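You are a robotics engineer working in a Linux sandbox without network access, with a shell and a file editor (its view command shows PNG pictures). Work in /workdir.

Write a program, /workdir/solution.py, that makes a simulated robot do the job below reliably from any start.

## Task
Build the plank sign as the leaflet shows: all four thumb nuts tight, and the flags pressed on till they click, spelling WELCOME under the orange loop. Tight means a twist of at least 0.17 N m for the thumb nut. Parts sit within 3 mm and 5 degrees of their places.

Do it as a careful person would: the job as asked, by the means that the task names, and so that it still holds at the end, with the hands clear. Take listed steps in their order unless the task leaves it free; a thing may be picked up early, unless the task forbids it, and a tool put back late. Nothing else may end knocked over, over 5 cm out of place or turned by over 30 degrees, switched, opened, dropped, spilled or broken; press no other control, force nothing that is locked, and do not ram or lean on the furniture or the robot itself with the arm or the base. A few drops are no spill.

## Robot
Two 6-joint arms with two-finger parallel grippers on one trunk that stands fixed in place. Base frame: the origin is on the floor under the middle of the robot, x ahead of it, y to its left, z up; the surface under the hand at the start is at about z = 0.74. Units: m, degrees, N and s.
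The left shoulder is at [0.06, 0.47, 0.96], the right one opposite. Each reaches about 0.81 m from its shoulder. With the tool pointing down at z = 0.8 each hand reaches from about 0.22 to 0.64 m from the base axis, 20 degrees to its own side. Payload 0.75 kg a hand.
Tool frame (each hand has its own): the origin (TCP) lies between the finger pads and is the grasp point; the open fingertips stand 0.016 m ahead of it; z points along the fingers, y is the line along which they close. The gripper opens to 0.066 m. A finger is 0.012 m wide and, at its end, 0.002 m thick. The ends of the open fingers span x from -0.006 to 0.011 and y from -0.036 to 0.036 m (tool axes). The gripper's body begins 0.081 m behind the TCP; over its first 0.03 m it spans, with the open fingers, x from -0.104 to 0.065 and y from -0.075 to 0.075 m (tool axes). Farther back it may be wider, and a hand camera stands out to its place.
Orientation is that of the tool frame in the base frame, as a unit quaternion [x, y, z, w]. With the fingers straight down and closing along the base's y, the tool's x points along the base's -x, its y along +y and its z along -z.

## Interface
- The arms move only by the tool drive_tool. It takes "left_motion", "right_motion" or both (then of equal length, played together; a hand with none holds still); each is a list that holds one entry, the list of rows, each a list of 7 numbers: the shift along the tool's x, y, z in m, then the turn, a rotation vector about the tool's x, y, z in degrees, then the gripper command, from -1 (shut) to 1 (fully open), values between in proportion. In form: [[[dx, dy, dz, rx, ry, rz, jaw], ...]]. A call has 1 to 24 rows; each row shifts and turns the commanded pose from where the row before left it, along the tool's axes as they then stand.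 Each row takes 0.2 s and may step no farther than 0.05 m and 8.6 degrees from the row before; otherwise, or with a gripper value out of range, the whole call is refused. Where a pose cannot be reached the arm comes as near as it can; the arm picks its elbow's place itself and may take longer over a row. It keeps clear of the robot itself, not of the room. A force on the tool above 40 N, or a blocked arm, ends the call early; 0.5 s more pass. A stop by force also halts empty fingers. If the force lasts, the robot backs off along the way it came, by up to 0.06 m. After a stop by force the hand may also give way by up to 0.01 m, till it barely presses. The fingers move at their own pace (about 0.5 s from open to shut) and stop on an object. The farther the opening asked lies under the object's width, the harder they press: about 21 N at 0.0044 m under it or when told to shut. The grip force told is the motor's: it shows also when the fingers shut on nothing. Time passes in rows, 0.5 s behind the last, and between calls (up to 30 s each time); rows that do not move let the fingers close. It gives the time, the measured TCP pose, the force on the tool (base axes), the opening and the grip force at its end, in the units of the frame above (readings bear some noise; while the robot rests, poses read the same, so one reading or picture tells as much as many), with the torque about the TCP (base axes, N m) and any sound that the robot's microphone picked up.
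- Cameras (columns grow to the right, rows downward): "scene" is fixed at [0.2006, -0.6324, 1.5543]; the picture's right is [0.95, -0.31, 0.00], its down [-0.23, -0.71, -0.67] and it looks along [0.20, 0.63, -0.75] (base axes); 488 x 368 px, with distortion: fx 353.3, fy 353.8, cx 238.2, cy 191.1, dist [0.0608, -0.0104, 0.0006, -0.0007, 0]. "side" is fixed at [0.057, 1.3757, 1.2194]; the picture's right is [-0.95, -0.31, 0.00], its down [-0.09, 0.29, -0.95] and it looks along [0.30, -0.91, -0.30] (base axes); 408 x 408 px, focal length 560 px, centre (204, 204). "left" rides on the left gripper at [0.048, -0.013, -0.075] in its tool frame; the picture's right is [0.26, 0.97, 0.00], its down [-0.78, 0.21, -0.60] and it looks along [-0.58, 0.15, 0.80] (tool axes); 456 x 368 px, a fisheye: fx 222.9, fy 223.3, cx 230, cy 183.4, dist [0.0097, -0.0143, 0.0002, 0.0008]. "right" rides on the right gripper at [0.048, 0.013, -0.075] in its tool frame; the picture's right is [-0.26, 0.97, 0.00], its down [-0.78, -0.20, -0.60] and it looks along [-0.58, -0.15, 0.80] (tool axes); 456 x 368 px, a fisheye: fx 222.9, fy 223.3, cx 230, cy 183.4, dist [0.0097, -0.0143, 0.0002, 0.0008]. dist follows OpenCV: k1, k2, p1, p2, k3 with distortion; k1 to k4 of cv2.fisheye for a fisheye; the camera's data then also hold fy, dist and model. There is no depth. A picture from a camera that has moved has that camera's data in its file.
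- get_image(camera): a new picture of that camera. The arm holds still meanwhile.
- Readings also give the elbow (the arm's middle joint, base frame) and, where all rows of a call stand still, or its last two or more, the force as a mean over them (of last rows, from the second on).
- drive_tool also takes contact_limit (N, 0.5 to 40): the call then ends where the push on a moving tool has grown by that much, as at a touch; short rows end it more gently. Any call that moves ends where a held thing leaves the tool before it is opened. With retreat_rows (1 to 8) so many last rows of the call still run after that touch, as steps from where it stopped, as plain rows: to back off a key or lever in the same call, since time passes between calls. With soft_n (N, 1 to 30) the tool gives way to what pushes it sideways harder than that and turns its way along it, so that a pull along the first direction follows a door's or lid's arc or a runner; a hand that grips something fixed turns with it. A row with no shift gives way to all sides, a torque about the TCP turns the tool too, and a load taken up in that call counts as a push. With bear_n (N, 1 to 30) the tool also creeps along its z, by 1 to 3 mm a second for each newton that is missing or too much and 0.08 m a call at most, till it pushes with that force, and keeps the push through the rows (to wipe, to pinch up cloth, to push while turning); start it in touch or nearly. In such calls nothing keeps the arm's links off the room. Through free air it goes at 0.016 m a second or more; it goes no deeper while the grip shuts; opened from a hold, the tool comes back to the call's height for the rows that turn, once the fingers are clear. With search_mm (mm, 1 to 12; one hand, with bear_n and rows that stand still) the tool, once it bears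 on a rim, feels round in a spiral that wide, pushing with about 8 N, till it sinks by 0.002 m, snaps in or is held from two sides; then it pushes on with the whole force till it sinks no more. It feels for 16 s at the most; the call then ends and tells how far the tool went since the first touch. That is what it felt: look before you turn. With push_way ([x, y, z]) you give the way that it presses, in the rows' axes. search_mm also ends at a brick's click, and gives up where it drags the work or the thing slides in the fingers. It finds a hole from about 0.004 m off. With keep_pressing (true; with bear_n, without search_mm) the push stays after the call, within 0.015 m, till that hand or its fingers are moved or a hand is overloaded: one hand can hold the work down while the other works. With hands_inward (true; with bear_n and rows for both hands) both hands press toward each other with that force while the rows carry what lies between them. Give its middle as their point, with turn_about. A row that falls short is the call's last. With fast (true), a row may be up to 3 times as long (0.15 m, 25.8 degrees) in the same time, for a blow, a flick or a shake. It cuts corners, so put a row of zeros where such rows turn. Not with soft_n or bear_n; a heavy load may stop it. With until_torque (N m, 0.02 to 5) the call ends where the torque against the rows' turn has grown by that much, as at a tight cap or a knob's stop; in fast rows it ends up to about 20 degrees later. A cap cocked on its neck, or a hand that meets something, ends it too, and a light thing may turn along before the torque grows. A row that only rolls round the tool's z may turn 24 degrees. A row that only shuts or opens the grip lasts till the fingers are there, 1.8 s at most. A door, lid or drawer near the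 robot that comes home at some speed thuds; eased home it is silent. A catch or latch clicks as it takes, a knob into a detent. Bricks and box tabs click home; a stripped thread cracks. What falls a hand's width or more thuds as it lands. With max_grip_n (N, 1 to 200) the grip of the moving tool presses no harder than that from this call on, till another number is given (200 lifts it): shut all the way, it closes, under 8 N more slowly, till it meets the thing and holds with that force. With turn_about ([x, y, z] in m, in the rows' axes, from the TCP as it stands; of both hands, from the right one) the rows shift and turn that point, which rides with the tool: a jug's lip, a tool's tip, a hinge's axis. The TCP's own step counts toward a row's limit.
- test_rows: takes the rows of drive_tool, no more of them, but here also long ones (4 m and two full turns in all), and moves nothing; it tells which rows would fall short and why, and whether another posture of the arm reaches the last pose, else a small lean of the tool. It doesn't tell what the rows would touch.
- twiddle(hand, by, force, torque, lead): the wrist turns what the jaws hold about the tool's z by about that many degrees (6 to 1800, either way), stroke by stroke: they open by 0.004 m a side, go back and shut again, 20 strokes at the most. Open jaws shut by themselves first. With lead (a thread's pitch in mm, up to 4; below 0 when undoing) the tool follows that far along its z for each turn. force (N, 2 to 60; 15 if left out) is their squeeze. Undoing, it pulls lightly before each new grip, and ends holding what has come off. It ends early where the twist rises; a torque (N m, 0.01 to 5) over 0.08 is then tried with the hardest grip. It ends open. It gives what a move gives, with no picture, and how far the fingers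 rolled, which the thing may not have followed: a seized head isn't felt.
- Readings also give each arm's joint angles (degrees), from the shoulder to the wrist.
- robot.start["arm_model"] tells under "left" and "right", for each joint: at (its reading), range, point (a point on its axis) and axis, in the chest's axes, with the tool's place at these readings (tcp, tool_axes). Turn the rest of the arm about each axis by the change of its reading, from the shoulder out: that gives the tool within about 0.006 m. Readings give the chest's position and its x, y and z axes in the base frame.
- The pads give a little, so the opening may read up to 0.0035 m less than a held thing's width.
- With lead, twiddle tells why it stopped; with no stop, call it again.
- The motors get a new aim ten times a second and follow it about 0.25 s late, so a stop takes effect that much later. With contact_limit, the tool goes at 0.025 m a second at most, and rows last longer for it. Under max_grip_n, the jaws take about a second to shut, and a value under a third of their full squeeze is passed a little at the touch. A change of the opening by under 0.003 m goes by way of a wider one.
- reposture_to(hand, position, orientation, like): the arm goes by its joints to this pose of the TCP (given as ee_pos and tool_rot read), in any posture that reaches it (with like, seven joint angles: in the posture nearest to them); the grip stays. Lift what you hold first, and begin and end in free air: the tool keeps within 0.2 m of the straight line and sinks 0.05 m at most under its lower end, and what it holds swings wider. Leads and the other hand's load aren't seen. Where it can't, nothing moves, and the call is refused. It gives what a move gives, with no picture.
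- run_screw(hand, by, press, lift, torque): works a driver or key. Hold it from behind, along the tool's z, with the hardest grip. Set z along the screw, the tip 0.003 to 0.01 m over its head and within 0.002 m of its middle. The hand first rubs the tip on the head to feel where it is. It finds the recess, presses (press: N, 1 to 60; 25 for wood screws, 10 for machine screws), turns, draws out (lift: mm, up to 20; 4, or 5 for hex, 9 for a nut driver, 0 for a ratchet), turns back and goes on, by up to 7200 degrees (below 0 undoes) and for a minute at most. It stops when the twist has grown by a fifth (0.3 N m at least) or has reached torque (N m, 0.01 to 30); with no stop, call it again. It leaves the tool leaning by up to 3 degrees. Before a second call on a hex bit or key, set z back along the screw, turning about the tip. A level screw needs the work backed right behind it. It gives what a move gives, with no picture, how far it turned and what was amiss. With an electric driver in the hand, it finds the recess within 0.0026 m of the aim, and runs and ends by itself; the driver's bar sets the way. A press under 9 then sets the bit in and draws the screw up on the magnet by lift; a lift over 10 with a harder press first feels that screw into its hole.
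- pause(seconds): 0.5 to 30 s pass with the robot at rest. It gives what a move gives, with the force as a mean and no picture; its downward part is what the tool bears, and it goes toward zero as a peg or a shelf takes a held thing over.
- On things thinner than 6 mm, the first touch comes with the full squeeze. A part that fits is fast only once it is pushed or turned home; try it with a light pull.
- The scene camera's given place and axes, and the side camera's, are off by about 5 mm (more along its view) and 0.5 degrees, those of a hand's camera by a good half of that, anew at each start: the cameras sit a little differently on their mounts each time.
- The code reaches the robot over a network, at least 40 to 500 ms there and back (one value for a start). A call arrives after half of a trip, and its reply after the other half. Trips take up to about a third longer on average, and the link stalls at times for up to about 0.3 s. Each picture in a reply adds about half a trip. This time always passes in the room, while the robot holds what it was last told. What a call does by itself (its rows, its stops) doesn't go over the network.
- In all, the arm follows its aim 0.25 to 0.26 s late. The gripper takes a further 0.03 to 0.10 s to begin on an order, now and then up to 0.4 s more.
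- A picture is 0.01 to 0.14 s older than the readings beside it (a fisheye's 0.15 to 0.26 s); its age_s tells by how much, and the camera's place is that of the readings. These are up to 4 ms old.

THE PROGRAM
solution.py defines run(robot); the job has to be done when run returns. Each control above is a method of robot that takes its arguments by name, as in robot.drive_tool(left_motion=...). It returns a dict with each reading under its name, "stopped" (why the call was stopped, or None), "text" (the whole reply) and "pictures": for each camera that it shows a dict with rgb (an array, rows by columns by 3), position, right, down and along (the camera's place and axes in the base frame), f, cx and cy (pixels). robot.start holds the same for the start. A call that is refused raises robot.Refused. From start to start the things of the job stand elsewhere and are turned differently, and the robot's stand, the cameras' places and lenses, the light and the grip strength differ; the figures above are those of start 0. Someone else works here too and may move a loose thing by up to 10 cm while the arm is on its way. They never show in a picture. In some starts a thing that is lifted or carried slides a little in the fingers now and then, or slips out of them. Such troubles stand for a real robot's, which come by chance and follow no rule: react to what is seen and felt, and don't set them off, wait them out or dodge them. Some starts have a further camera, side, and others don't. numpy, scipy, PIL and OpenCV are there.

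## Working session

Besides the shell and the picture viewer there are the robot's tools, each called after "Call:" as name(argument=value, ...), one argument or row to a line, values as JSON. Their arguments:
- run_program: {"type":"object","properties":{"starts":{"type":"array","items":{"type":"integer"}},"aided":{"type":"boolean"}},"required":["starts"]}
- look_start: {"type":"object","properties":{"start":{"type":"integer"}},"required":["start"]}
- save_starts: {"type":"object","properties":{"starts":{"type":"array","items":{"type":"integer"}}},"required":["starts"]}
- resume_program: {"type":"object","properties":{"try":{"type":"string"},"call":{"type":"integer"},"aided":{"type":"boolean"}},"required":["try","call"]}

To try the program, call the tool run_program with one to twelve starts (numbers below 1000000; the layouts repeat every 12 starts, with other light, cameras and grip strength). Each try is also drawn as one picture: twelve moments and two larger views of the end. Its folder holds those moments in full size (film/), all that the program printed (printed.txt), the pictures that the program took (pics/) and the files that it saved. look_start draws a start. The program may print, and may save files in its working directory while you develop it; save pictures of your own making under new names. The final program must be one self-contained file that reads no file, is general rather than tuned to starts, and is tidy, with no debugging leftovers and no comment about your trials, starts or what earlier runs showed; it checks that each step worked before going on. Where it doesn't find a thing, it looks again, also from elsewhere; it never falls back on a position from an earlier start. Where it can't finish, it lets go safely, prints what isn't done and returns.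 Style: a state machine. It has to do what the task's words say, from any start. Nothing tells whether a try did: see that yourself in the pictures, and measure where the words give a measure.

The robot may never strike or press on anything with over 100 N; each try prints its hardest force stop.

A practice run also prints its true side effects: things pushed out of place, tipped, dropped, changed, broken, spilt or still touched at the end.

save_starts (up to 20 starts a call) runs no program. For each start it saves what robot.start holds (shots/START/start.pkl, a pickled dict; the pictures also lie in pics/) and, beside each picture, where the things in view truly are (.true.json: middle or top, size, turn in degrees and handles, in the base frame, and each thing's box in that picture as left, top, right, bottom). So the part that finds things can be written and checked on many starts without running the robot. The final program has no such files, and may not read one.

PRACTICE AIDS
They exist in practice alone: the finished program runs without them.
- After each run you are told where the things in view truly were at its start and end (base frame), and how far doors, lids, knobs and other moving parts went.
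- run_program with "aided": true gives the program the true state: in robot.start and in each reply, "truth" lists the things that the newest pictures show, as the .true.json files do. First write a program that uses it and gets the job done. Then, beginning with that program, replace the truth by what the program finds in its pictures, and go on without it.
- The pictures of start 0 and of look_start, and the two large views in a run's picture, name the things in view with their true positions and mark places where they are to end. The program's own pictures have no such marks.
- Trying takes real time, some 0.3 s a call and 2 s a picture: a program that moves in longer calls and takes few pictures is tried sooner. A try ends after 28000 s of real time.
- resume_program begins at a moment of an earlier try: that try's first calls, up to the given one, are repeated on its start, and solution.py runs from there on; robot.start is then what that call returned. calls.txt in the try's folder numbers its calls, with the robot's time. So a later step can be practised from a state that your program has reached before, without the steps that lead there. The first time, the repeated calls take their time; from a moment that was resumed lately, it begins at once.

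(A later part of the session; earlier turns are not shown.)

```bash
cd /workdir; wc -l src/*; cat build.sh; cat src/arm.py
```

```text
   266 src/arm.py
    92 src/calib.py
    85 src/cam.py
   102 src/drag.py
   123 src/find.py
   331 src/fit.py
     6 src/head.txt
   428 src/job.py
   107 src/kin.py
   170 src/plan.py
   119 src/scene.py
    56 src/shapes.py
   106 src/x.py
  1991 total
#!/bin/bash
# ./build.sh [harness]: joins the sources into solution.py
cd /workdir; python3 - "$@" <<'PY'
import sys
parts=[open(f'src/{f}.py').read() for f in 'kin shapes cam fit arm calib find scene plan drag job'.split()]
imports=['from collections import namedtuple','','import cv2','import numpy as np','from scipy.optimize import linear_sum_assignment','from scipy.spatial.transform import Rotation as Rot']
body=['\n'.join(l for l in p.split('\n') if not l.startswith(('import ','from '))).strip('\n') for p in parts]
head=open('src/head.txt').read()
text=head+'\n'.join(imports)+'\n\n'+'\n\n\n'.join(body)+'\n'
for f in sys.argv[1:]: text+='\n\n'+open(f'src/{f}.py').read()
open('solution.py','w').write(text)
PY
python3 -m py_compile solution.py
FRICTION = np.radians([0.07, 0.78, 0.33, 0.06, 0.1, 0.04])
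TRIM = 0.5 * DEG
ROLL_STIFFNESS = 0.047 / DEG
LOOSE = (1.5, 1.5, 1.5, 0.5, 0.5, 0.5)
WRIST, OPENING, TIP = 0.2, 66 * MM, 16 * MM
NEAREST, REACH = 0.24, 0.575
CLEAR = TABLE + 0.058
FLIP = down((0, 0, 0))
HAND_BODIES = [(Shape(box(34, 76), 0.040), 0.004, -0.024), (Shape(box(56, 124), 0.056), 0.0, -0.080),
               (Shape(box(190, 150), 0.080), -0.03, -0.155)]


class Trouble(Exception):
    """A step did not go as it should."""


class Arm:
    """One arm. Poses are those that the tool truly has, as far as the calibration knows."""

    def __init__(self, robot, side):
        self.robot, self.side = robot, side
        self.outward = 1 if side == 'left' else -1
        self.chain = Chain(robot.start['arm_model'][side], np.array(robot.start['chest position']))
        self.shoulder = self.chain.point[1]
        self.clockwise = np.sign(self.chain.axis[5] @ self.chain.home[:3, 2])
        self.nominal_mount = inv(self.chain.home) @ View(robot.start['pictures'][side]).T
        self.mount = self.nominal_mount.copy()
        self.errors = np.zeros(12)
        self.jaw, self.held, self.wood, self.clicks = 1.0, None, np.zeros(2), 0
        self.bodies = [Thing('hand', shape, pose(FLIP[:3, :3], (x, 0, z)), self) for shape, x, z in HAND_BODIES]
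        self.read(robot.start)
        self.halted()

    def read(self, reply):
        self.reply = reply
        self.reading = pose(Rot.from_quat(reply[self.side + '_tool_rot']).as_matrix(), reply[self.side + '_ee_pos'])
        rough = np.radians(np.array(reply[self.side + '_joint angles'])[self.chain.used])
        self.joints = self.exact_joints(self.reading, rough)
        self.width = reply[self.side + '_width']
        self.force = np.array(reply[self.side + '_contact_force'])

    def exact_joints(self, reading, rough):
        joints = self.chain.inverse(reading, rough)
        return rough if joints is None or np.abs(joints - rough).max() > 3 * DEG else joints

    def halted(self):
        self.command, self.lead = self.joints.copy(), np.zeros(6)
        self.resume()

    def resume(self, trimmed=False):
        """Takes the present place as the beginning of the next move; trimmed, the aim keeps its offset from it."""
        self.goal = self.joints.copy()
        self.trim = np.clip(self.command - self.joints - self.lead, -TRIM, TRIM) * trimmed

    def forward(self, joints):
        """The true pose at these joint readings, and how it changes with the twelve calibration errors."""
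        T, J = self.chain.forward(joints + self.errors[:6])
        lever = np.c_[J, np.eye(6)[:, :3], np.r_[T[:3, :3], np.zeros((3, 3))]]
        T[:3, 3] += lever[:3, 6:] @ self.errors[6:]
        return T, lever

    def inverse(self, T, seed):
        flange = pose(T[:3, :3], T[:3, 3] - self.errors[6:9] - T[:3, :3] @ self.errors[9:])
        joints = self.chain.inverse(flange, seed + self.errors[:6])
        return None if joints is None else joints - self.errors[:6]

    @property
    def tool(self):
        return self.forward(self.joints)[0]

    @property
    def target(self):
        return self.forward(self.goal)[0]

    def seen_in(self, view):
        return view.tool if view is not None and view.arm is self else self.tool

    def stretch(self, T):
        return np.linalg.norm(T[..., :3, 3] - WRIST * T[..., :3, 2] - self.shoulder, axis=-1)

    def swing_and_roll(self, T):
        """About where the first and the last joint stand for poses with the hand about upright."""
        out, home = T[..., :3, 3] - WRIST * T[..., :3, 2] - self.shoulder, self.chain.home[:3, 3] - self.shoulder
        swing = np.arctan2(out[..., 1], out[..., 0]) - np.arctan2(home[1], home[0])
        roll = (heading(T) - heading(self.chain.home) - swing) * np.sign(self.chain.axis[5, 2])
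        return self.chain.at[0] + swing * self.chain.axis[0, 2], wrapped(self.chain.at[5] + roll)

    def posture(self, T):
        """Joint readings for a pose with the hand about upright, or None where the arm does not get there."""
        if not NEAREST < self.stretch(T) < REACH + 0.008:
            return None
        seed = self.chain.at.copy()
        seed[[0, 5]] = self.swing_and_roll(T)
        joints = self.inverse(T, seed)
        if joints is None:
            return None
        joints[5] = wrapped(joints[5])
        room = np.minimum(joints - self.chain.range[:, 0], self.chain.range[:, 1] - joints)
        return joints if room.min() > 4 * DEG and joints[4] > 12 * DEG else None

    def line(self, T, step=0.03, start=None):
        """Joint readings along the straight way to a pose."""
        start = self.goal if start is None else start
        end = self.posture(T)
        if end is None:
            raise Trouble(f'the {self.side} hand does not reach {T[:3, 3].round(3)}')
        begin = self.forward(start)[0]
        middle = self.forward((start + end) / 2)[0]
        turn = sum(np.linalg.norm(difference(middle, other)[3:]) for other in (begin, T))
        count = int(max(np.linalg.norm(T[:3, 3] - begin[:3, 3]) / step, turn / (6.5 * DEG))) + 1
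        path = []
        for share in np.arange(1, count + 1) / count:
            between = start + share * (end - start)
            wanted = pose(self.forward(between)[0][:3, :3], begin[:3, 3] + share * (T[:3, 3] - begin[:3, 3]))
            joints = self.inverse(wanted, between) if self.stretch(wanted) < REACH + 0.012 else None
            path.append(between if joints is None else joints)
        return path

    def rows_to(self, joints, lead):
        command = joints + lead + self.trim
        step = inv(self.chain.forward(self.command)[0]) @ self.chain.forward(command)[0]
        turn = rotvec(step[:3, :3])
        parts = int(max(np.linalg.norm(step[:3, 3]) / 0.049, np.linalg.norm(turn) / (8.5 * DEG))) + 1
        self.goal, self.lead, self.command = joints, lead, command
        return [[*map(float, rotation(-turn * k / parts) @ step[:3, 3] / parts), *map(float, np.degrees(turn) / parts),
                 self.jaw] for k in range(parts)]

    def still(self, count):
        return [[0.0] * 6 + [self.jaw]] * count

    def follow(self, path):
        """Drives through joint readings; each joint's aim leads it by what its friction holds back."""
        rows = []
        for joints in path:
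            self.trim = self.trim * np.exp(-np.abs(joints - self.goal) / (5 * DEG))
            rows += self.rows_to(joints, np.clip(self.lead + 8 * (joints - self.goal), -FRICTION, FRICTION))
        rows += self.still(2)
        for first in range(0, len(rows), 24):
            self.drive(rows[first:first + 24])

    def drive(self, rows, **stop):
        """Sends rows and tells whether they all ran; a stop that was not asked for is trouble."""
        reply = self.robot.drive_tool(**{self.side + '_motion': [rows]}, **stop)
        self.read(reply)
        self.clicks += 'click' in reply['text']
        if not reply['stopped'] and 'out of reach' not in reply['text']:
            return True
        self.halted()
        if not stop:
            raise Trouble(reply['stopped'] or f'the {self.side} hand fell short')
        return False

    def move(self, T, step=0.03):
        self.follow(self.line(T, step))

    def shift(self, by, step=0.03):
        self.move(pose(None, by) @ self.target, step)

    def way_up(self, height):
        """The way straight up to a height of the TCP; at the end of the reach it draws the hand in a little."""
        here = self.target
        if here[2, 3] > height - 2 * MM:
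            return [self.goal]
        above = raised(here, height - here[2, 3])
        inward = lift(unit((self.shoulder - here[:3, 3])[:2]))
        return self.line(pose(None, inward * max(self.stretch(above) - REACH - 5 * MM, 0)) @ above, 0.015)

    def travel(self, T):
        """Goes up, across and down to a pose, so that the fingers and their load pass over all that lies about."""
        load = self.held.shape.height + 0.05 * self.held.shape.radius if self.held else 0
        height = max(CLEAR + TIP + load, T[2, 3])
        path = self.way_up(height)
        path += path[-1:] + self.line(raised(T, height - T[2, 3]), 0.03 if self.held else 0.045, path[-1])
        self.follow(path + path[-1:] + self.line(T, 0.015, path[-1]))

    def park(self):
        home = down((0.3, 0.45 * self.outward, 0.98))
        if np.linalg.norm(home[:3, 3] - self.target[:3, 3]) > 0.02:
            path = self.way_up(CLEAR + 0.05)
            self.follow(path + self.line(home, 0.045, path[-1]))

    def nudge(self, twist, leeway):
        """A small correction from where the tool stands, by the joints that give it with the least turning."""
        self.resume(True)
        before, J = self.joints, self.forward(self.joints)[1][:, :6] / leeway[:, None]
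        change = np.zeros(6)
        for _ in range(3):
            cost = np.where(change * self.lead < 0, 4.0, 1.0) / (0.6 * DEG) ** 2
            change = np.linalg.solve(J.T @ J + np.diag(cost), J.T @ (twist / leeway))
        moving = np.abs(change) > 0.025 * DEG
        limit = np.where(moving, np.sign(change) * FRICTION, self.lead)
        self.drive(self.rows_to(before + change, self.lead + 0.85 * (limit - self.lead)) + self.still(1))
        stuck = moving & ((self.joints - before) * np.sign(change) < 0.4 * np.abs(change))
        self.lead = np.where(stuck, 0.7 * limit, limit)

    def creep(self, T, leeway, tries=8):
        """Takes out what the arm's weight and friction leave of the way to a pose."""
        leeway = np.array(leeway) * UNITS
        for n in range(tries):
            miss = difference(T, self.tool)
            if (np.abs(miss) < leeway * (1 + 0.15 * n)).all():
                break
            self.nudge(miss, leeway)
        self.resume(True)

    def settle(self, T, leeway=LOOSE, step=0.01):
        self.move(T, step)
        self.creep(T, leeway)

    def wiggle(self, depth, radius, yaw, rounds):
        """Sinks by a depth while the tool sweeps to and fro; ends early where it comes to bear on something."""
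        start, rows, unloaded = self.target @ pose(None, (0, 0, -WRIST)), 22 * rounds, self.force[2]
        for first in range(1, rows, 22):
            path = [self.goal]
            for k in range(first, first + 22):
                phase, swell = 2 * np.pi * k / 12, min(1, (rows - k) / 3)
                lean = radius / (WRIST + TIP) * np.sin(phase) * np.array([np.cos(0.22 * phase), np.sin(0.22 * phase), 0])
                turn = rotation(swell * (lean + UP * yaw * k / rows * np.sin(1.37 * phase)))
                joints = self.inverse(raised(start, -depth * k / rows) @ pose(turn, turn[:, 2] * WRIST), path[-1])
                path.append(path[-1] if joints is None else joints)
            self.follow(path[1:])
            if self.force[2] - unloaded > 8:
                break

    def bear_down(self, force, farthest):
        """Presses down step by step till something clicks or the force is reached, then eases off."""
        clicks = self.clicks
        for _ in range(int(farthest / (2.5 * MM))):
            self.shift(-2.5 * MM * UP, 1 * MM)
            if self.clicks > clicks or self.force[2] > force:
                break
        self.ease()

    def ease(self):
        self.resume()
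        self.lead = np.zeros(6)
        self.follow([self.goal])

    @property
    def rolled(self):
        """The last joint's command, counted clockwise for a hand that points down."""
        return self.command[5] * self.clockwise

    @property
    def twist(self):
        """The torque about the tool's axis, from how far the last joint trails its command."""
        return (self.command[5] - self.joints[5]) * self.clockwise * ROLL_STIFFNESS

    def roll_to(self, angle, step=23.5 * DEG, **stop):
        turn = angle - self.rolled
        count = int(abs(turn) / step) + 1
        self.goal, self.command = (np.r_[joints[:5], angle * self.clockwise] for joints in (self.goal, self.command))
        self.lead[5] = self.trim[5] = 0
        return self.drive([[0.0] * 5 + [float(turn / count / DEG), self.jaw]] * count + self.still(2), **stop)

    def aim_jaws(self, width):
        self.jaw = float(np.clip(2 * width / OPENING - 1, -1, 1))

    def grip(self, width):
        self.aim_jaws(width)
        self.drive(self.still(1))

    def picture(self):
        view = View(self.robot.get_image(camera=self.side)['pictures'][self.side], self)
        self.joints = view.joints
        return view
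```

```bash
cd /workdir; cat src/job.py
```

```text
SURVEY = {'left': [(0.33, 0.05, -20, -15), (0.42, 0.06, -30, 20), (0.46, 0.17, -30, -10), (0.40, 0.20, 70, -15),
                   (0.50, 0.36, 0, 10), (0.50, 0.60, 0, 10), (0.44, 0.60, 0, -15), (0.33, 0.60, 0, -15),
                   (0.44, 0.38, -90, -15), (0.33, 0.33, 0, -15)],
          'right': [(0.33, -0.05, 20, -15), (0.40, -0.04, 30, 20), (0.45, -0.15, 25, -10), (0.40, -0.20, -70, -15),
                    (0.50, -0.17, 10, 20), (0.50, -0.40, 0, 20), (0.46, -0.42, 0, -10), (0.33, -0.42, 0, -15),
                    (0.42, -0.30, 90, -15), (0.33, -0.24, 0, -15)]}
SURVEY_HEIGHT = TABLE + 0.18
SLACK, MOST_PULLS, MOST_SETBACKS = 16 * MM, 7, 20
STROKE, TIGHT = 163 * DEG, 0.25

Fitting = namedtuple('Fitting', 'posts hover sink sweep yaw rounds leeway in_hand on_seat')
PLANK_FITTING = Fitting(STUD_HEIGHT, (5 * MM, 13 * MM), 12 * MM, 4 * MM, 1.2 * DEG, 6, (0.45, 0.45, 1, 0.4, 0.4, 0.13),
                        (1.5, 0.5, 0.7, 1, 6, 1), (0.3, 0.3, 0.05, 0.2, 0.03, 0.08))
FITTINGS = {PLANK: PLANK_FITTING, ARROW: PLANK_FITTING._replace(posts=DOWEL_HEIGHT),
            STRAP: Fitting(14 * MM, (5 * MM, 5 * MM), 7 * MM, 3 * MM, 1.5 * DEG, 4, (0.45, 0.45, 1, 0.5, 0.5, 0.4),
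                           (1.5, 0.5, 0.7, 1, 6, 1), (0.3, 0.3, 0.05, 0.2, 0.2, 0.3)),
            NUT: Fitting(9 * MM, (5 * MM, 5 * MM), 6 * MM, 2.5 * MM, 0, 3, (0.4, 0.4, 1, 0.4, 0.4, 4),
                         (1.5, 0.5, 0.7, 0.3, 0.3, 0.01), (0.3, 0.3, 0.05, 0.2, 0.2, 0.01)),
            FLAG: Fitting(PEG_HEIGHT, (4 * MM, 4 * MM), 6 * MM, 2.5 * MM, 0, 3, (0.45, 0.45, 1, 0.5, 0.5, 0.8),
                          (1.5, 0.5, 0.7, 1, 2, 1.5), (0.3, 0.3, 0.05, 0.2, 0.2, 2))}


class Builder:
    """The state machine. Each state is a method that does its step, checks it and returns the next state."""

    def __init__(self, robot):
        self.robot = robot
        self.arms = [Arm(robot, side) for side in ('left', 'right')]
        self.scene = Scene()
        self.planner = Planner(self.scene, self.arms)
        self.todo = list(LEAFLET)
        self.calibrated = False
        self.setbacks = self.pulls = self.pushes = self.clicks = 0
        self.pull = self.transfer = self.arm = self.part = self.seat = self.origin = self.watch = None

    def step(self, state):
        try:
            return state()
        except (Trouble, self.robot.Refused) as trouble:
            print(f'{state.__name__}: {trouble}')
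            self.setbacks += 1
            return self.recover if self.setbacks < MOST_SETBACKS + 2 else self.report

    # Seeing

    def other(self, arm):
        return self.arms[arm is self.arms[0]]

    def look(self, arm, thing, watcher=None, extra=()):
        """Takes a picture and fits a thing to it, together with what sits on it and what the hand holds."""
        views = [arm.picture()]
        if watcher:
            views.append(watcher.picture())
            views[1].spread = UNITS * ((2, 2, 1.5, 0.2, 0.2, 0.2) if self.watch else (4, 4, 3, 0.4, 0.4, 0.5))
            views[1].reckoned = self.watch.tool if self.watch else views[1].reckoned
            self.watch = views[1]
        group = [thing] + (self.scene.mounted if thing is self.scene.board else []) + list(extra)
        fitted = group + [arm.held] * bool(arm.held)
        others = [each for each in self.scene.things if each not in fitted] + arm.bodies
        thing.expect_resting((6, 6, 2, 0.35, 0.35, {BOARD: 1.5, NUT: 0.01, FLAG: 4}.get(thing.shape, 2)))
        if track(views, group, fitted, others) < LEAST_MATCH + 0.08:
            raise Trouble(f'the {thing.name} is not where it was')
        return views[0]

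    def gaps(self):
        """How far the held part's two ends are from their places on the board."""
        part = self.part
        view = self.look(self.arm, self.scene.board, self.other(self.arm) if part.shape in (PLANK, ARROW) else None)
        ends = lift((part.shape.holes or [(0, 0)])[0] * np.array([[1], [-1]]))
        return apply(inv(self.scene.board.T) @ part.seen_in(view), ends) - apply(self.seat, ends)

    # Moving

    def grasp(self, arm, thing, grasp):
        """Brings the fingers round a thing, looking on the way down, and shuts them; gives its pose in the hand."""
        def above(height):
            return raised(level(thing.T), height) @ grasp.T

        self.other(arm).park()
        arm.aim_jaws(OPENING)
        arm.travel(above(HOVER))
        self.look(arm, thing)
        arm.aim_jaws(grasp.opening)
        for _ in range(3):
            arm.settle(above(grasp.depth + 6 * MM))
            self.look(arm, thing)
            if np.linalg.norm((above(0) - arm.tool)[:2, 3]) < 2.5 * MM:
                break
        arm.settle(above(0), (1, 1, 1, 0.5, 0.5, 0.5), 4 * MM)
        in_hand = inv(arm.tool) @ thing.T
        self.shut(arm, thing, grasp.width)
        return in_hand

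    @staticmethod
    def shut(arm, thing, width):
        arm.grip(0)
        if not width - 4.5 * MM < arm.width < width + 2 * MM:
            raise Trouble(f'the fingers missed the {thing.name}')

    def hover(self, *heights):
        """The tool's pose that holds the part over its seat with its two ends at these heights."""
        holes = self.part.shape.holes
        slant = (heights[0] - heights[-1]) / (holes[-1][0] - holes[0][0]) if len(holes) > 1 else 0
        over = self.scene.board.T @ raised(self.seat, np.mean(heights)) @ pose(rotation([0, slant, 0]))
        return over @ inv(self.part.local)

    def centre(self, heights):
        """Brings the held part's holes over their posts."""
        for _ in range(4):
            self.arm.creep(self.hover(*heights), FITTINGS[self.part.shape].leeway)
            gaps = self.gaps()
            if np.linalg.norm(gaps[:, :2], axis=1).max() < 1.2 * MM and np.abs(gaps[:, 2] - heights).max() < 2.5 * MM:
                break
        return gaps

    def lay_down(self, place):
        arm, part = self.arm, self.part
        arm.travel(raised(place, 8 * MM) @ inv(part.local))
        arm.settle(raised(place, 0.5 * MM) @ inv(part.local), step=3 * MM)
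        self.let_go()
        part.lay(place)

    def let_go(self):
        """Opens the fingers; the part is then a loose one where the hand had it."""
        arm, part = self.arm, self.part
        if arm.held:
            part.local, part.parent, arm.held = part.T, None, None
        arm.grip(min(self.transfer.grasp.opening, arm.width + 13 * MM))

    def expect_on_seat(self, height, doubt):
        self.part.parent = self.scene.board
        self.part.expect(raised(self.seat, height), (1.5, 1.5, doubt, 0.5, 0.3, 10 * FITTINGS[self.part.shape].on_seat[5]))

    def regrip(self):
        """Opens round the nut, turns the hand back, sets it on the stud's axis and shuts it again."""
        arm, nut = self.arm, self.part
        arm.resume(True)
        arm.grip(0.037)
        arm.roll_to(-STROKE)
        self.expect_on_seat(np.clip(nut.local[2, 3] - self.seat[2, 3], 0, 6 * MM), 2)
        self.look(arm, self.scene.board, extra=[nut])
        if np.linalg.norm((nut.local - self.seat)[:2, 3]) > 4 * MM:
            raise Trouble('the nut is not on its stud')
        tips = (self.scene.board.T @ self.seat)[:3, 3] - 9.5 * MM * UP
        arm.creep(fingertips_at(tips, heading(arm.tool) / DEG, 0, 0), (0.7, 0.7, 1, 0.6, 0.6, 5))
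        self.shut(arm, nut, 2 * NUT.radius)

    # States

    def survey(self):
        """Takes pictures of the whole table, each time from slightly other places, and finds what is still needed."""
        views, names = [], [name for name, _ in self.todo]
        x_shift, y_shift = ring(0.02, 5)[self.setbacks % 5] * (self.setbacks > 0)
        for arm in self.arms:
            self.other(arm).park()
            arm.aim_jaws(OPENING)
            for x, y, yaw, pitch in SURVEY[arm.side]:
                T = down((x + x_shift, y + y_shift, SURVEY_HEIGHT), yaw, pitch)
                if arm.posture(T) is not None:
                    arm.move(T, 0.045)
                    views.append(arm.picture())
                    views[-1].spread = WANDER
        if not self.calibrated:
            for arm in self.arms:
                arm.mount = pose(None, mount_shift([view for view in views if view.arm is arm])) @ arm.nominal_mount
            align_pictures(self.arms, views)
        for arm in self.arms:
            arm.wood = table_tint([view for view in views if view.arm is arm])
        self.scene.find(views, names)
        for reaches in ((16, 10, 6), (6, 4, 3)):
            unknown = {} if self.calibrated else dict.fromkeys(self.arms, CALIBRATION)
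            for arm, errors in adjust(views, self.scene.things + [self.scene.tray], reaches, shared=unknown).items():
                arm.errors = arm.errors + errors
            for view in views:
                view.reckon()
        self.scene.sift(names)
        self.calibrated, self.pull = True, None
        return self.choose

    def choose(self):
        """Picks what to do next for the first step of the leaflet that is not done."""
        if not self.todo:
            return self.inspect
        scene, (name, seat) = self.scene, self.todo[0]
        parts = [part for part in scene.loose if part.name == name]
        if not parts:
            raise Trouble(f'the {name} is not to be seen')
        astray = Bench(scene, self.arms).astray if self.pulls < MOST_PULLS else 0
        if astray > SLACK * (3 if scene.mounted else 1):
            return self.make_way
        target = Thing(name, SHAPES[name], scene.board.T @ seat)
        for part in parts:
            if scene.is_threaded(part, seat, FITTINGS[part.shape].posts):
                self.begin(self.planner.on_seat(part, seat))
                return self.return_to_nut if part.shape is NUT else self.verify
        for part in scene.loose:
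            if part not in parts and target.distance(part.corners).min() < 0:
                return self.begin(self.planner.aside(part, shunned=[scene.board]))
        transfer = self.planner.to_seat(parts, seat)
        return self.make_way if not transfer and astray > 5 * MM else self.begin(transfer)

    def begin(self, transfer):
        if not transfer or not np.isfinite(transfer.cost):
            raise Trouble(f'no hand has a way to go on with the {self.todo[0][0]}')
        self.transfer, self.arm, self.part = transfer, transfer.arm, transfer.part
        self.seat = inv(self.scene.board.T) @ transfer.place
        self.origin, self.watch, self.pushes, self.clicks = self.part.T, None, 0, self.arm.clicks
        return self.fetch

    def make_way(self):
        """Plans the board's way to where the hands reach it, and takes a part out of that way if one lies in it."""
        bench = Bench(self.scene, self.arms)
        self.pull = self.pull or bench.plan()
        parts, met = bench.in_the_way(self.pull.swept)
        if not met.any():
            return self.drag
        swept = [Thing('board', BOARD, flat(x, y, TABLE, turn / DEG)) for x, y, turn in self.pull.swept]
        for part in (part for part, near in zip(parts, met) if near):
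            transfer = self.planner.aside(part, shunned=swept)
            if transfer:
                return self.begin(transfer)
        return self.drag

    def drag(self):
        """Draws the board along by one of its studs."""
        (arm, stud, grasp, path, _), board = self.pull, self.scene.board
        self.pull, self.pulls = None, self.pulls + 1
        self.grasp(arm, board, grasp)
        height, joints = board.T[2, 3], [arm.goal]
        path = trail(np.r_[board.T[:2, 3], heading(board.T)][None], stud, turned_by(path[-1], stud))[1:, 0]
        for x, y, turn in path:
            joints += arm.line(flat(x, y, height, turn / DEG) @ grasp.T, 5 * MM, joints[-1])
        arm.follow(joints[1:])
        board.local = arm.tool @ inv(grasp.T)
        arm.ease()
        arm.grip(grasp.opening)
        arm.follow(arm.way_up(CLEAR + 0.04))
        self.look(arm, board)
        return self.choose

    def fetch(self):
        """Takes up a part."""
        arm, part, grasp = self.arm, self.part, self.transfer.grasp
        in_hand = self.grasp(arm, part, grasp)
        self.origin = part.T
        offset = difference(in_hand, inv(grasp.T)) * [1, 0, 1, 0, part.shape is not NUT, 0]
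        part.parent, arm.held = arm, part
        part.expect(shifted(inv(grasp.T), offset), FITTINGS[part.shape].in_hand)
        return self.present if self.transfer.mounts else self.relay

    def relay(self):
        """Lays the part down on a free spot, to be taken anew."""
        self.lay_down(self.transfer.place)
        return self.choose

    def present(self):
        """Carries the part over its seat; the other hand's camera comes to watch a plank's far end."""
        arm, part = self.arm, self.part
        arm.travel(self.hover(CLEAR + 0.004 - (self.scene.board.T @ self.seat)[2, 3] + part.shape.height))
        if part.shape in (PLANK, ARROW):
            watcher, to_camera = self.other(arm), unit(arm.tool[:3, 0] * [1, 1, 0])
            spot = part.T[:3, 3] + 0.245 * to_camera + [0.015, 0, 0]
            watcher.aim_jaws(3 * MM)
            watcher.travel(down(lift(spot[:2], TABLE + 0.11)))
        part.expect(part.local, np.array(FITTINGS[part.shape].in_hand) * [2, 1, 2, 1, 1, 1])
        self.gaps()
        if part.support < 5 or part.match < 0.3:
            raise Trouble(f'the {part.name} does not sit in the hand as it should')
        return self.thread

    def thread(self):
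        """Works the part's holes onto their posts."""
        arm, part, fitting = self.arm, self.part, FITTINGS[self.part.shape]
        on = np.zeros(2, bool)
        for _ in range(7):
            part.expect(part.local, fitting.in_hand)
            if on.any() and part.shape is not STRAP:
                heights = fitting.posts + np.where(on, -8 * MM, 3 * MM)
                arm.move(self.hover(*heights), 3 * MM)
                lowest = self.centre(heights)[:, 2].mean()
                arm.wiggle(np.clip(lowest - 6 * MM, 2 * MM, 8 * MM), 3 * MM, fitting.yaw, 4)
            else:
                heights = fitting.posts + np.array(fitting.hover[::-1 if part.local[0, 0] > 0 else 1])
                arm.move(self.hover(*heights + 2 * MM), 6 * MM)
                self.gaps()
                lowest = self.centre(heights)[:, 2].min()
                arm.shift(UP * (fitting.posts + 1.5 * MM - lowest), 1.5 * MM)
                arm.wiggle(fitting.sink, fitting.sweep, fitting.yaw, fitting.rounds)
            part.expect(part.local, np.array(fitting.in_hand) * [1, 1, 2, 1, 1, 1])
            gaps = self.gaps()
            on = (gaps[:, 2] < fitting.posts - 2.2 * MM) & (np.linalg.norm(gaps[:, :2], axis=1) < 4 * MM)
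            if on.all():
                return {NUT: self.start_nut, FLAG: self.press}.get(part.shape, self.lower)
        arm.ease()
        arm.move(self.hover(fitting.posts + 0.012), 3 * MM)
        raise Trouble(f'the {part.name} does not go on')

    def lower(self):
        """Lowers a plank or a strap as far as the fingers may go, and lets it slide home."""
        self.arm.move(self.hover(DROPS[self.part.shape]), 3 * MM)
        self.let_go()
        return self.verify

    def press(self):
        """Presses the held flag onto its peg."""
        if self.arm.clicks == self.clicks:
            self.arm.bear_down(20, 0.02)
        self.arm.ease()
        self.let_go()
        return self.verify

    def push(self):
        """Presses a part that stands proud of its seat home with the shut fingertips."""
        arm, part = self.arm, self.part
        self.pushes += 1
        if self.pushes > 3:
            raise Trouble(f'the {part.name} does not go home')
        top = level(part.T) @ flat(0, 12 * MM * (part.shape is ARROW), 0)
        tips = top @ pose(self.transfer.grasp.T[:3, :3]) @ pose(None, (-PAD, 0, -TIP))
        arm.grip(0)
        arm.settle(raised(tips, 4 * MM), (0.7, 0.7, 1, 1, 1, 2))
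        arm.bear_down(20 + 4 * self.pushes if part.shape is FLAG else 12, 0.03)
        return self.verify

    def start_nut(self):
        """Turns the nut back till the hand has a whole stroke before it, and bears on it lightly."""
        self.arm.roll_to(-STROKE)
        self.arm.shift(-1.5 * MM * UP, 1 * MM)
        self.arm.held = None
        self.expect_on_seat(6 * MM, 2)
        return self.run_down

    def return_to_nut(self):
        """Takes hold of a nut that sits on its stud."""
        self.part.lay(flat(*self.part.T[:3, 3], heading(self.transfer.place) / DEG))
        self.grasp(self.arm, self.part, self.transfer.grasp)
        self.expect_on_seat(3 * MM, 2)
        self.regrip()
        return self.run_down

    def run_down(self):
        """Turns the nut stroke by stroke till it meets the strap."""
        for _ in range(12):
            if not self.arm.roll_to(STROKE, until_torque=0.08):
                return self.tighten
            self.regrip()
        raise Trouble('the nut does not take the thread')

    def tighten(self):
        """Turns the nut on in small steps till the twist is reached."""
        arm = self.arm
        for step in range(30):
            if arm.rolled > STROKE - 10 * DEG:
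                self.regrip()
            arm.roll_to(arm.rolled + 10 * DEG, 5 * DEG)
            if arm.twist > TIGHT:
                arm.ease()
                self.let_go()
                return self.verify
            if step > 3 and arm.twist < 0.04 and arm.rolled > 30 * DEG - STROKE:
                self.regrip()
                return self.run_down
        raise Trouble('the nut does not get tight')

    def verify(self):
        """Looks whether the part that was let go sits in its place."""
        arm, part, board = self.arm, self.part, self.scene.board
        if self.watch is None:
            self.other(arm).park()
        above = raised(board.T @ self.seat, HOVER) @ self.transfer.grasp.T
        arm.follow(arm.way_up(above[2, 3] - 0.015))
        arm.aim_jaws(OPENING)
        arm.travel(above)
        self.expect_on_seat(0, 3)
        self.look(arm, board, self.watch and self.watch.arm, [part])
        off = difference(part.local, self.seat)
        if part.match < 0.4 or np.linalg.norm(off[:2]) > 3 * MM or abs(off[5]) > 5 * DEG:
            raise Trouble(f'the {part.name} is not in its place')
        if part.shape is NUT and off[2] > 3 * MM:
            raise Trouble('the nut is not down on the strap')
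        silent = part.shape is FLAG and arm.clicks == self.clicks and self.pushes < 2
        if silent or off[2] > 3 * MM:
            return self.push
        self.scene.mount(part, self.seat, FITTINGS[part.shape].on_seat)
        print('done:', self.todo.pop(0)[0])
        self.pulls = 0
        return self.choose

    def recover(self):
        """Puts back what the hand carries, or lets go of what rests on something, and takes the hands away."""
        for arm in self.arms:
            arm.resume()
            part = arm.held
            if part:
                height = (inv(self.scene.board.T) @ part.T - self.seat)[2, 3]
                carried = height > FITTINGS[part.shape].posts + 3 * MM and arm.width > self.transfer.grasp.width - 5 * MM
                try:
                    self.lay_down(self.origin) if carried else self.let_go()
                finally:
                    arm.held = None
            arm.grip(min(arm.width + 13 * MM, OPENING))
            arm.park()
        return self.survey if self.setbacks < MOST_SETBACKS else self.report

    def inspect(self):
        """A last look at both halves of the sign."""
        for arm in self.arms:
            self.other(arm).park()
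            x, y = self.scene.board.T[:2, 3]
            arm.aim_jaws(OPENING)
            arm.travel(down((x + 0.01, arm.outward * max(arm.outward * y + 0.05, 0), TABLE + 0.14), 0, -10))
            self.look(arm, self.scene.board)
        return self.report

    def report(self):
        for arm in self.arms:
            try:
                arm.park()
            except (Trouble, self.robot.Refused) as trouble:
                print(f'the {arm.side} hand is not clear: {trouble}')
        print('not done: ' + ', '.join(name for name, _ in self.todo) if self.todo else 'the sign is built')


def run(robot):
    builder = Builder(robot)
    state = builder.survey
    while state:
        state = builder.step(state)
```

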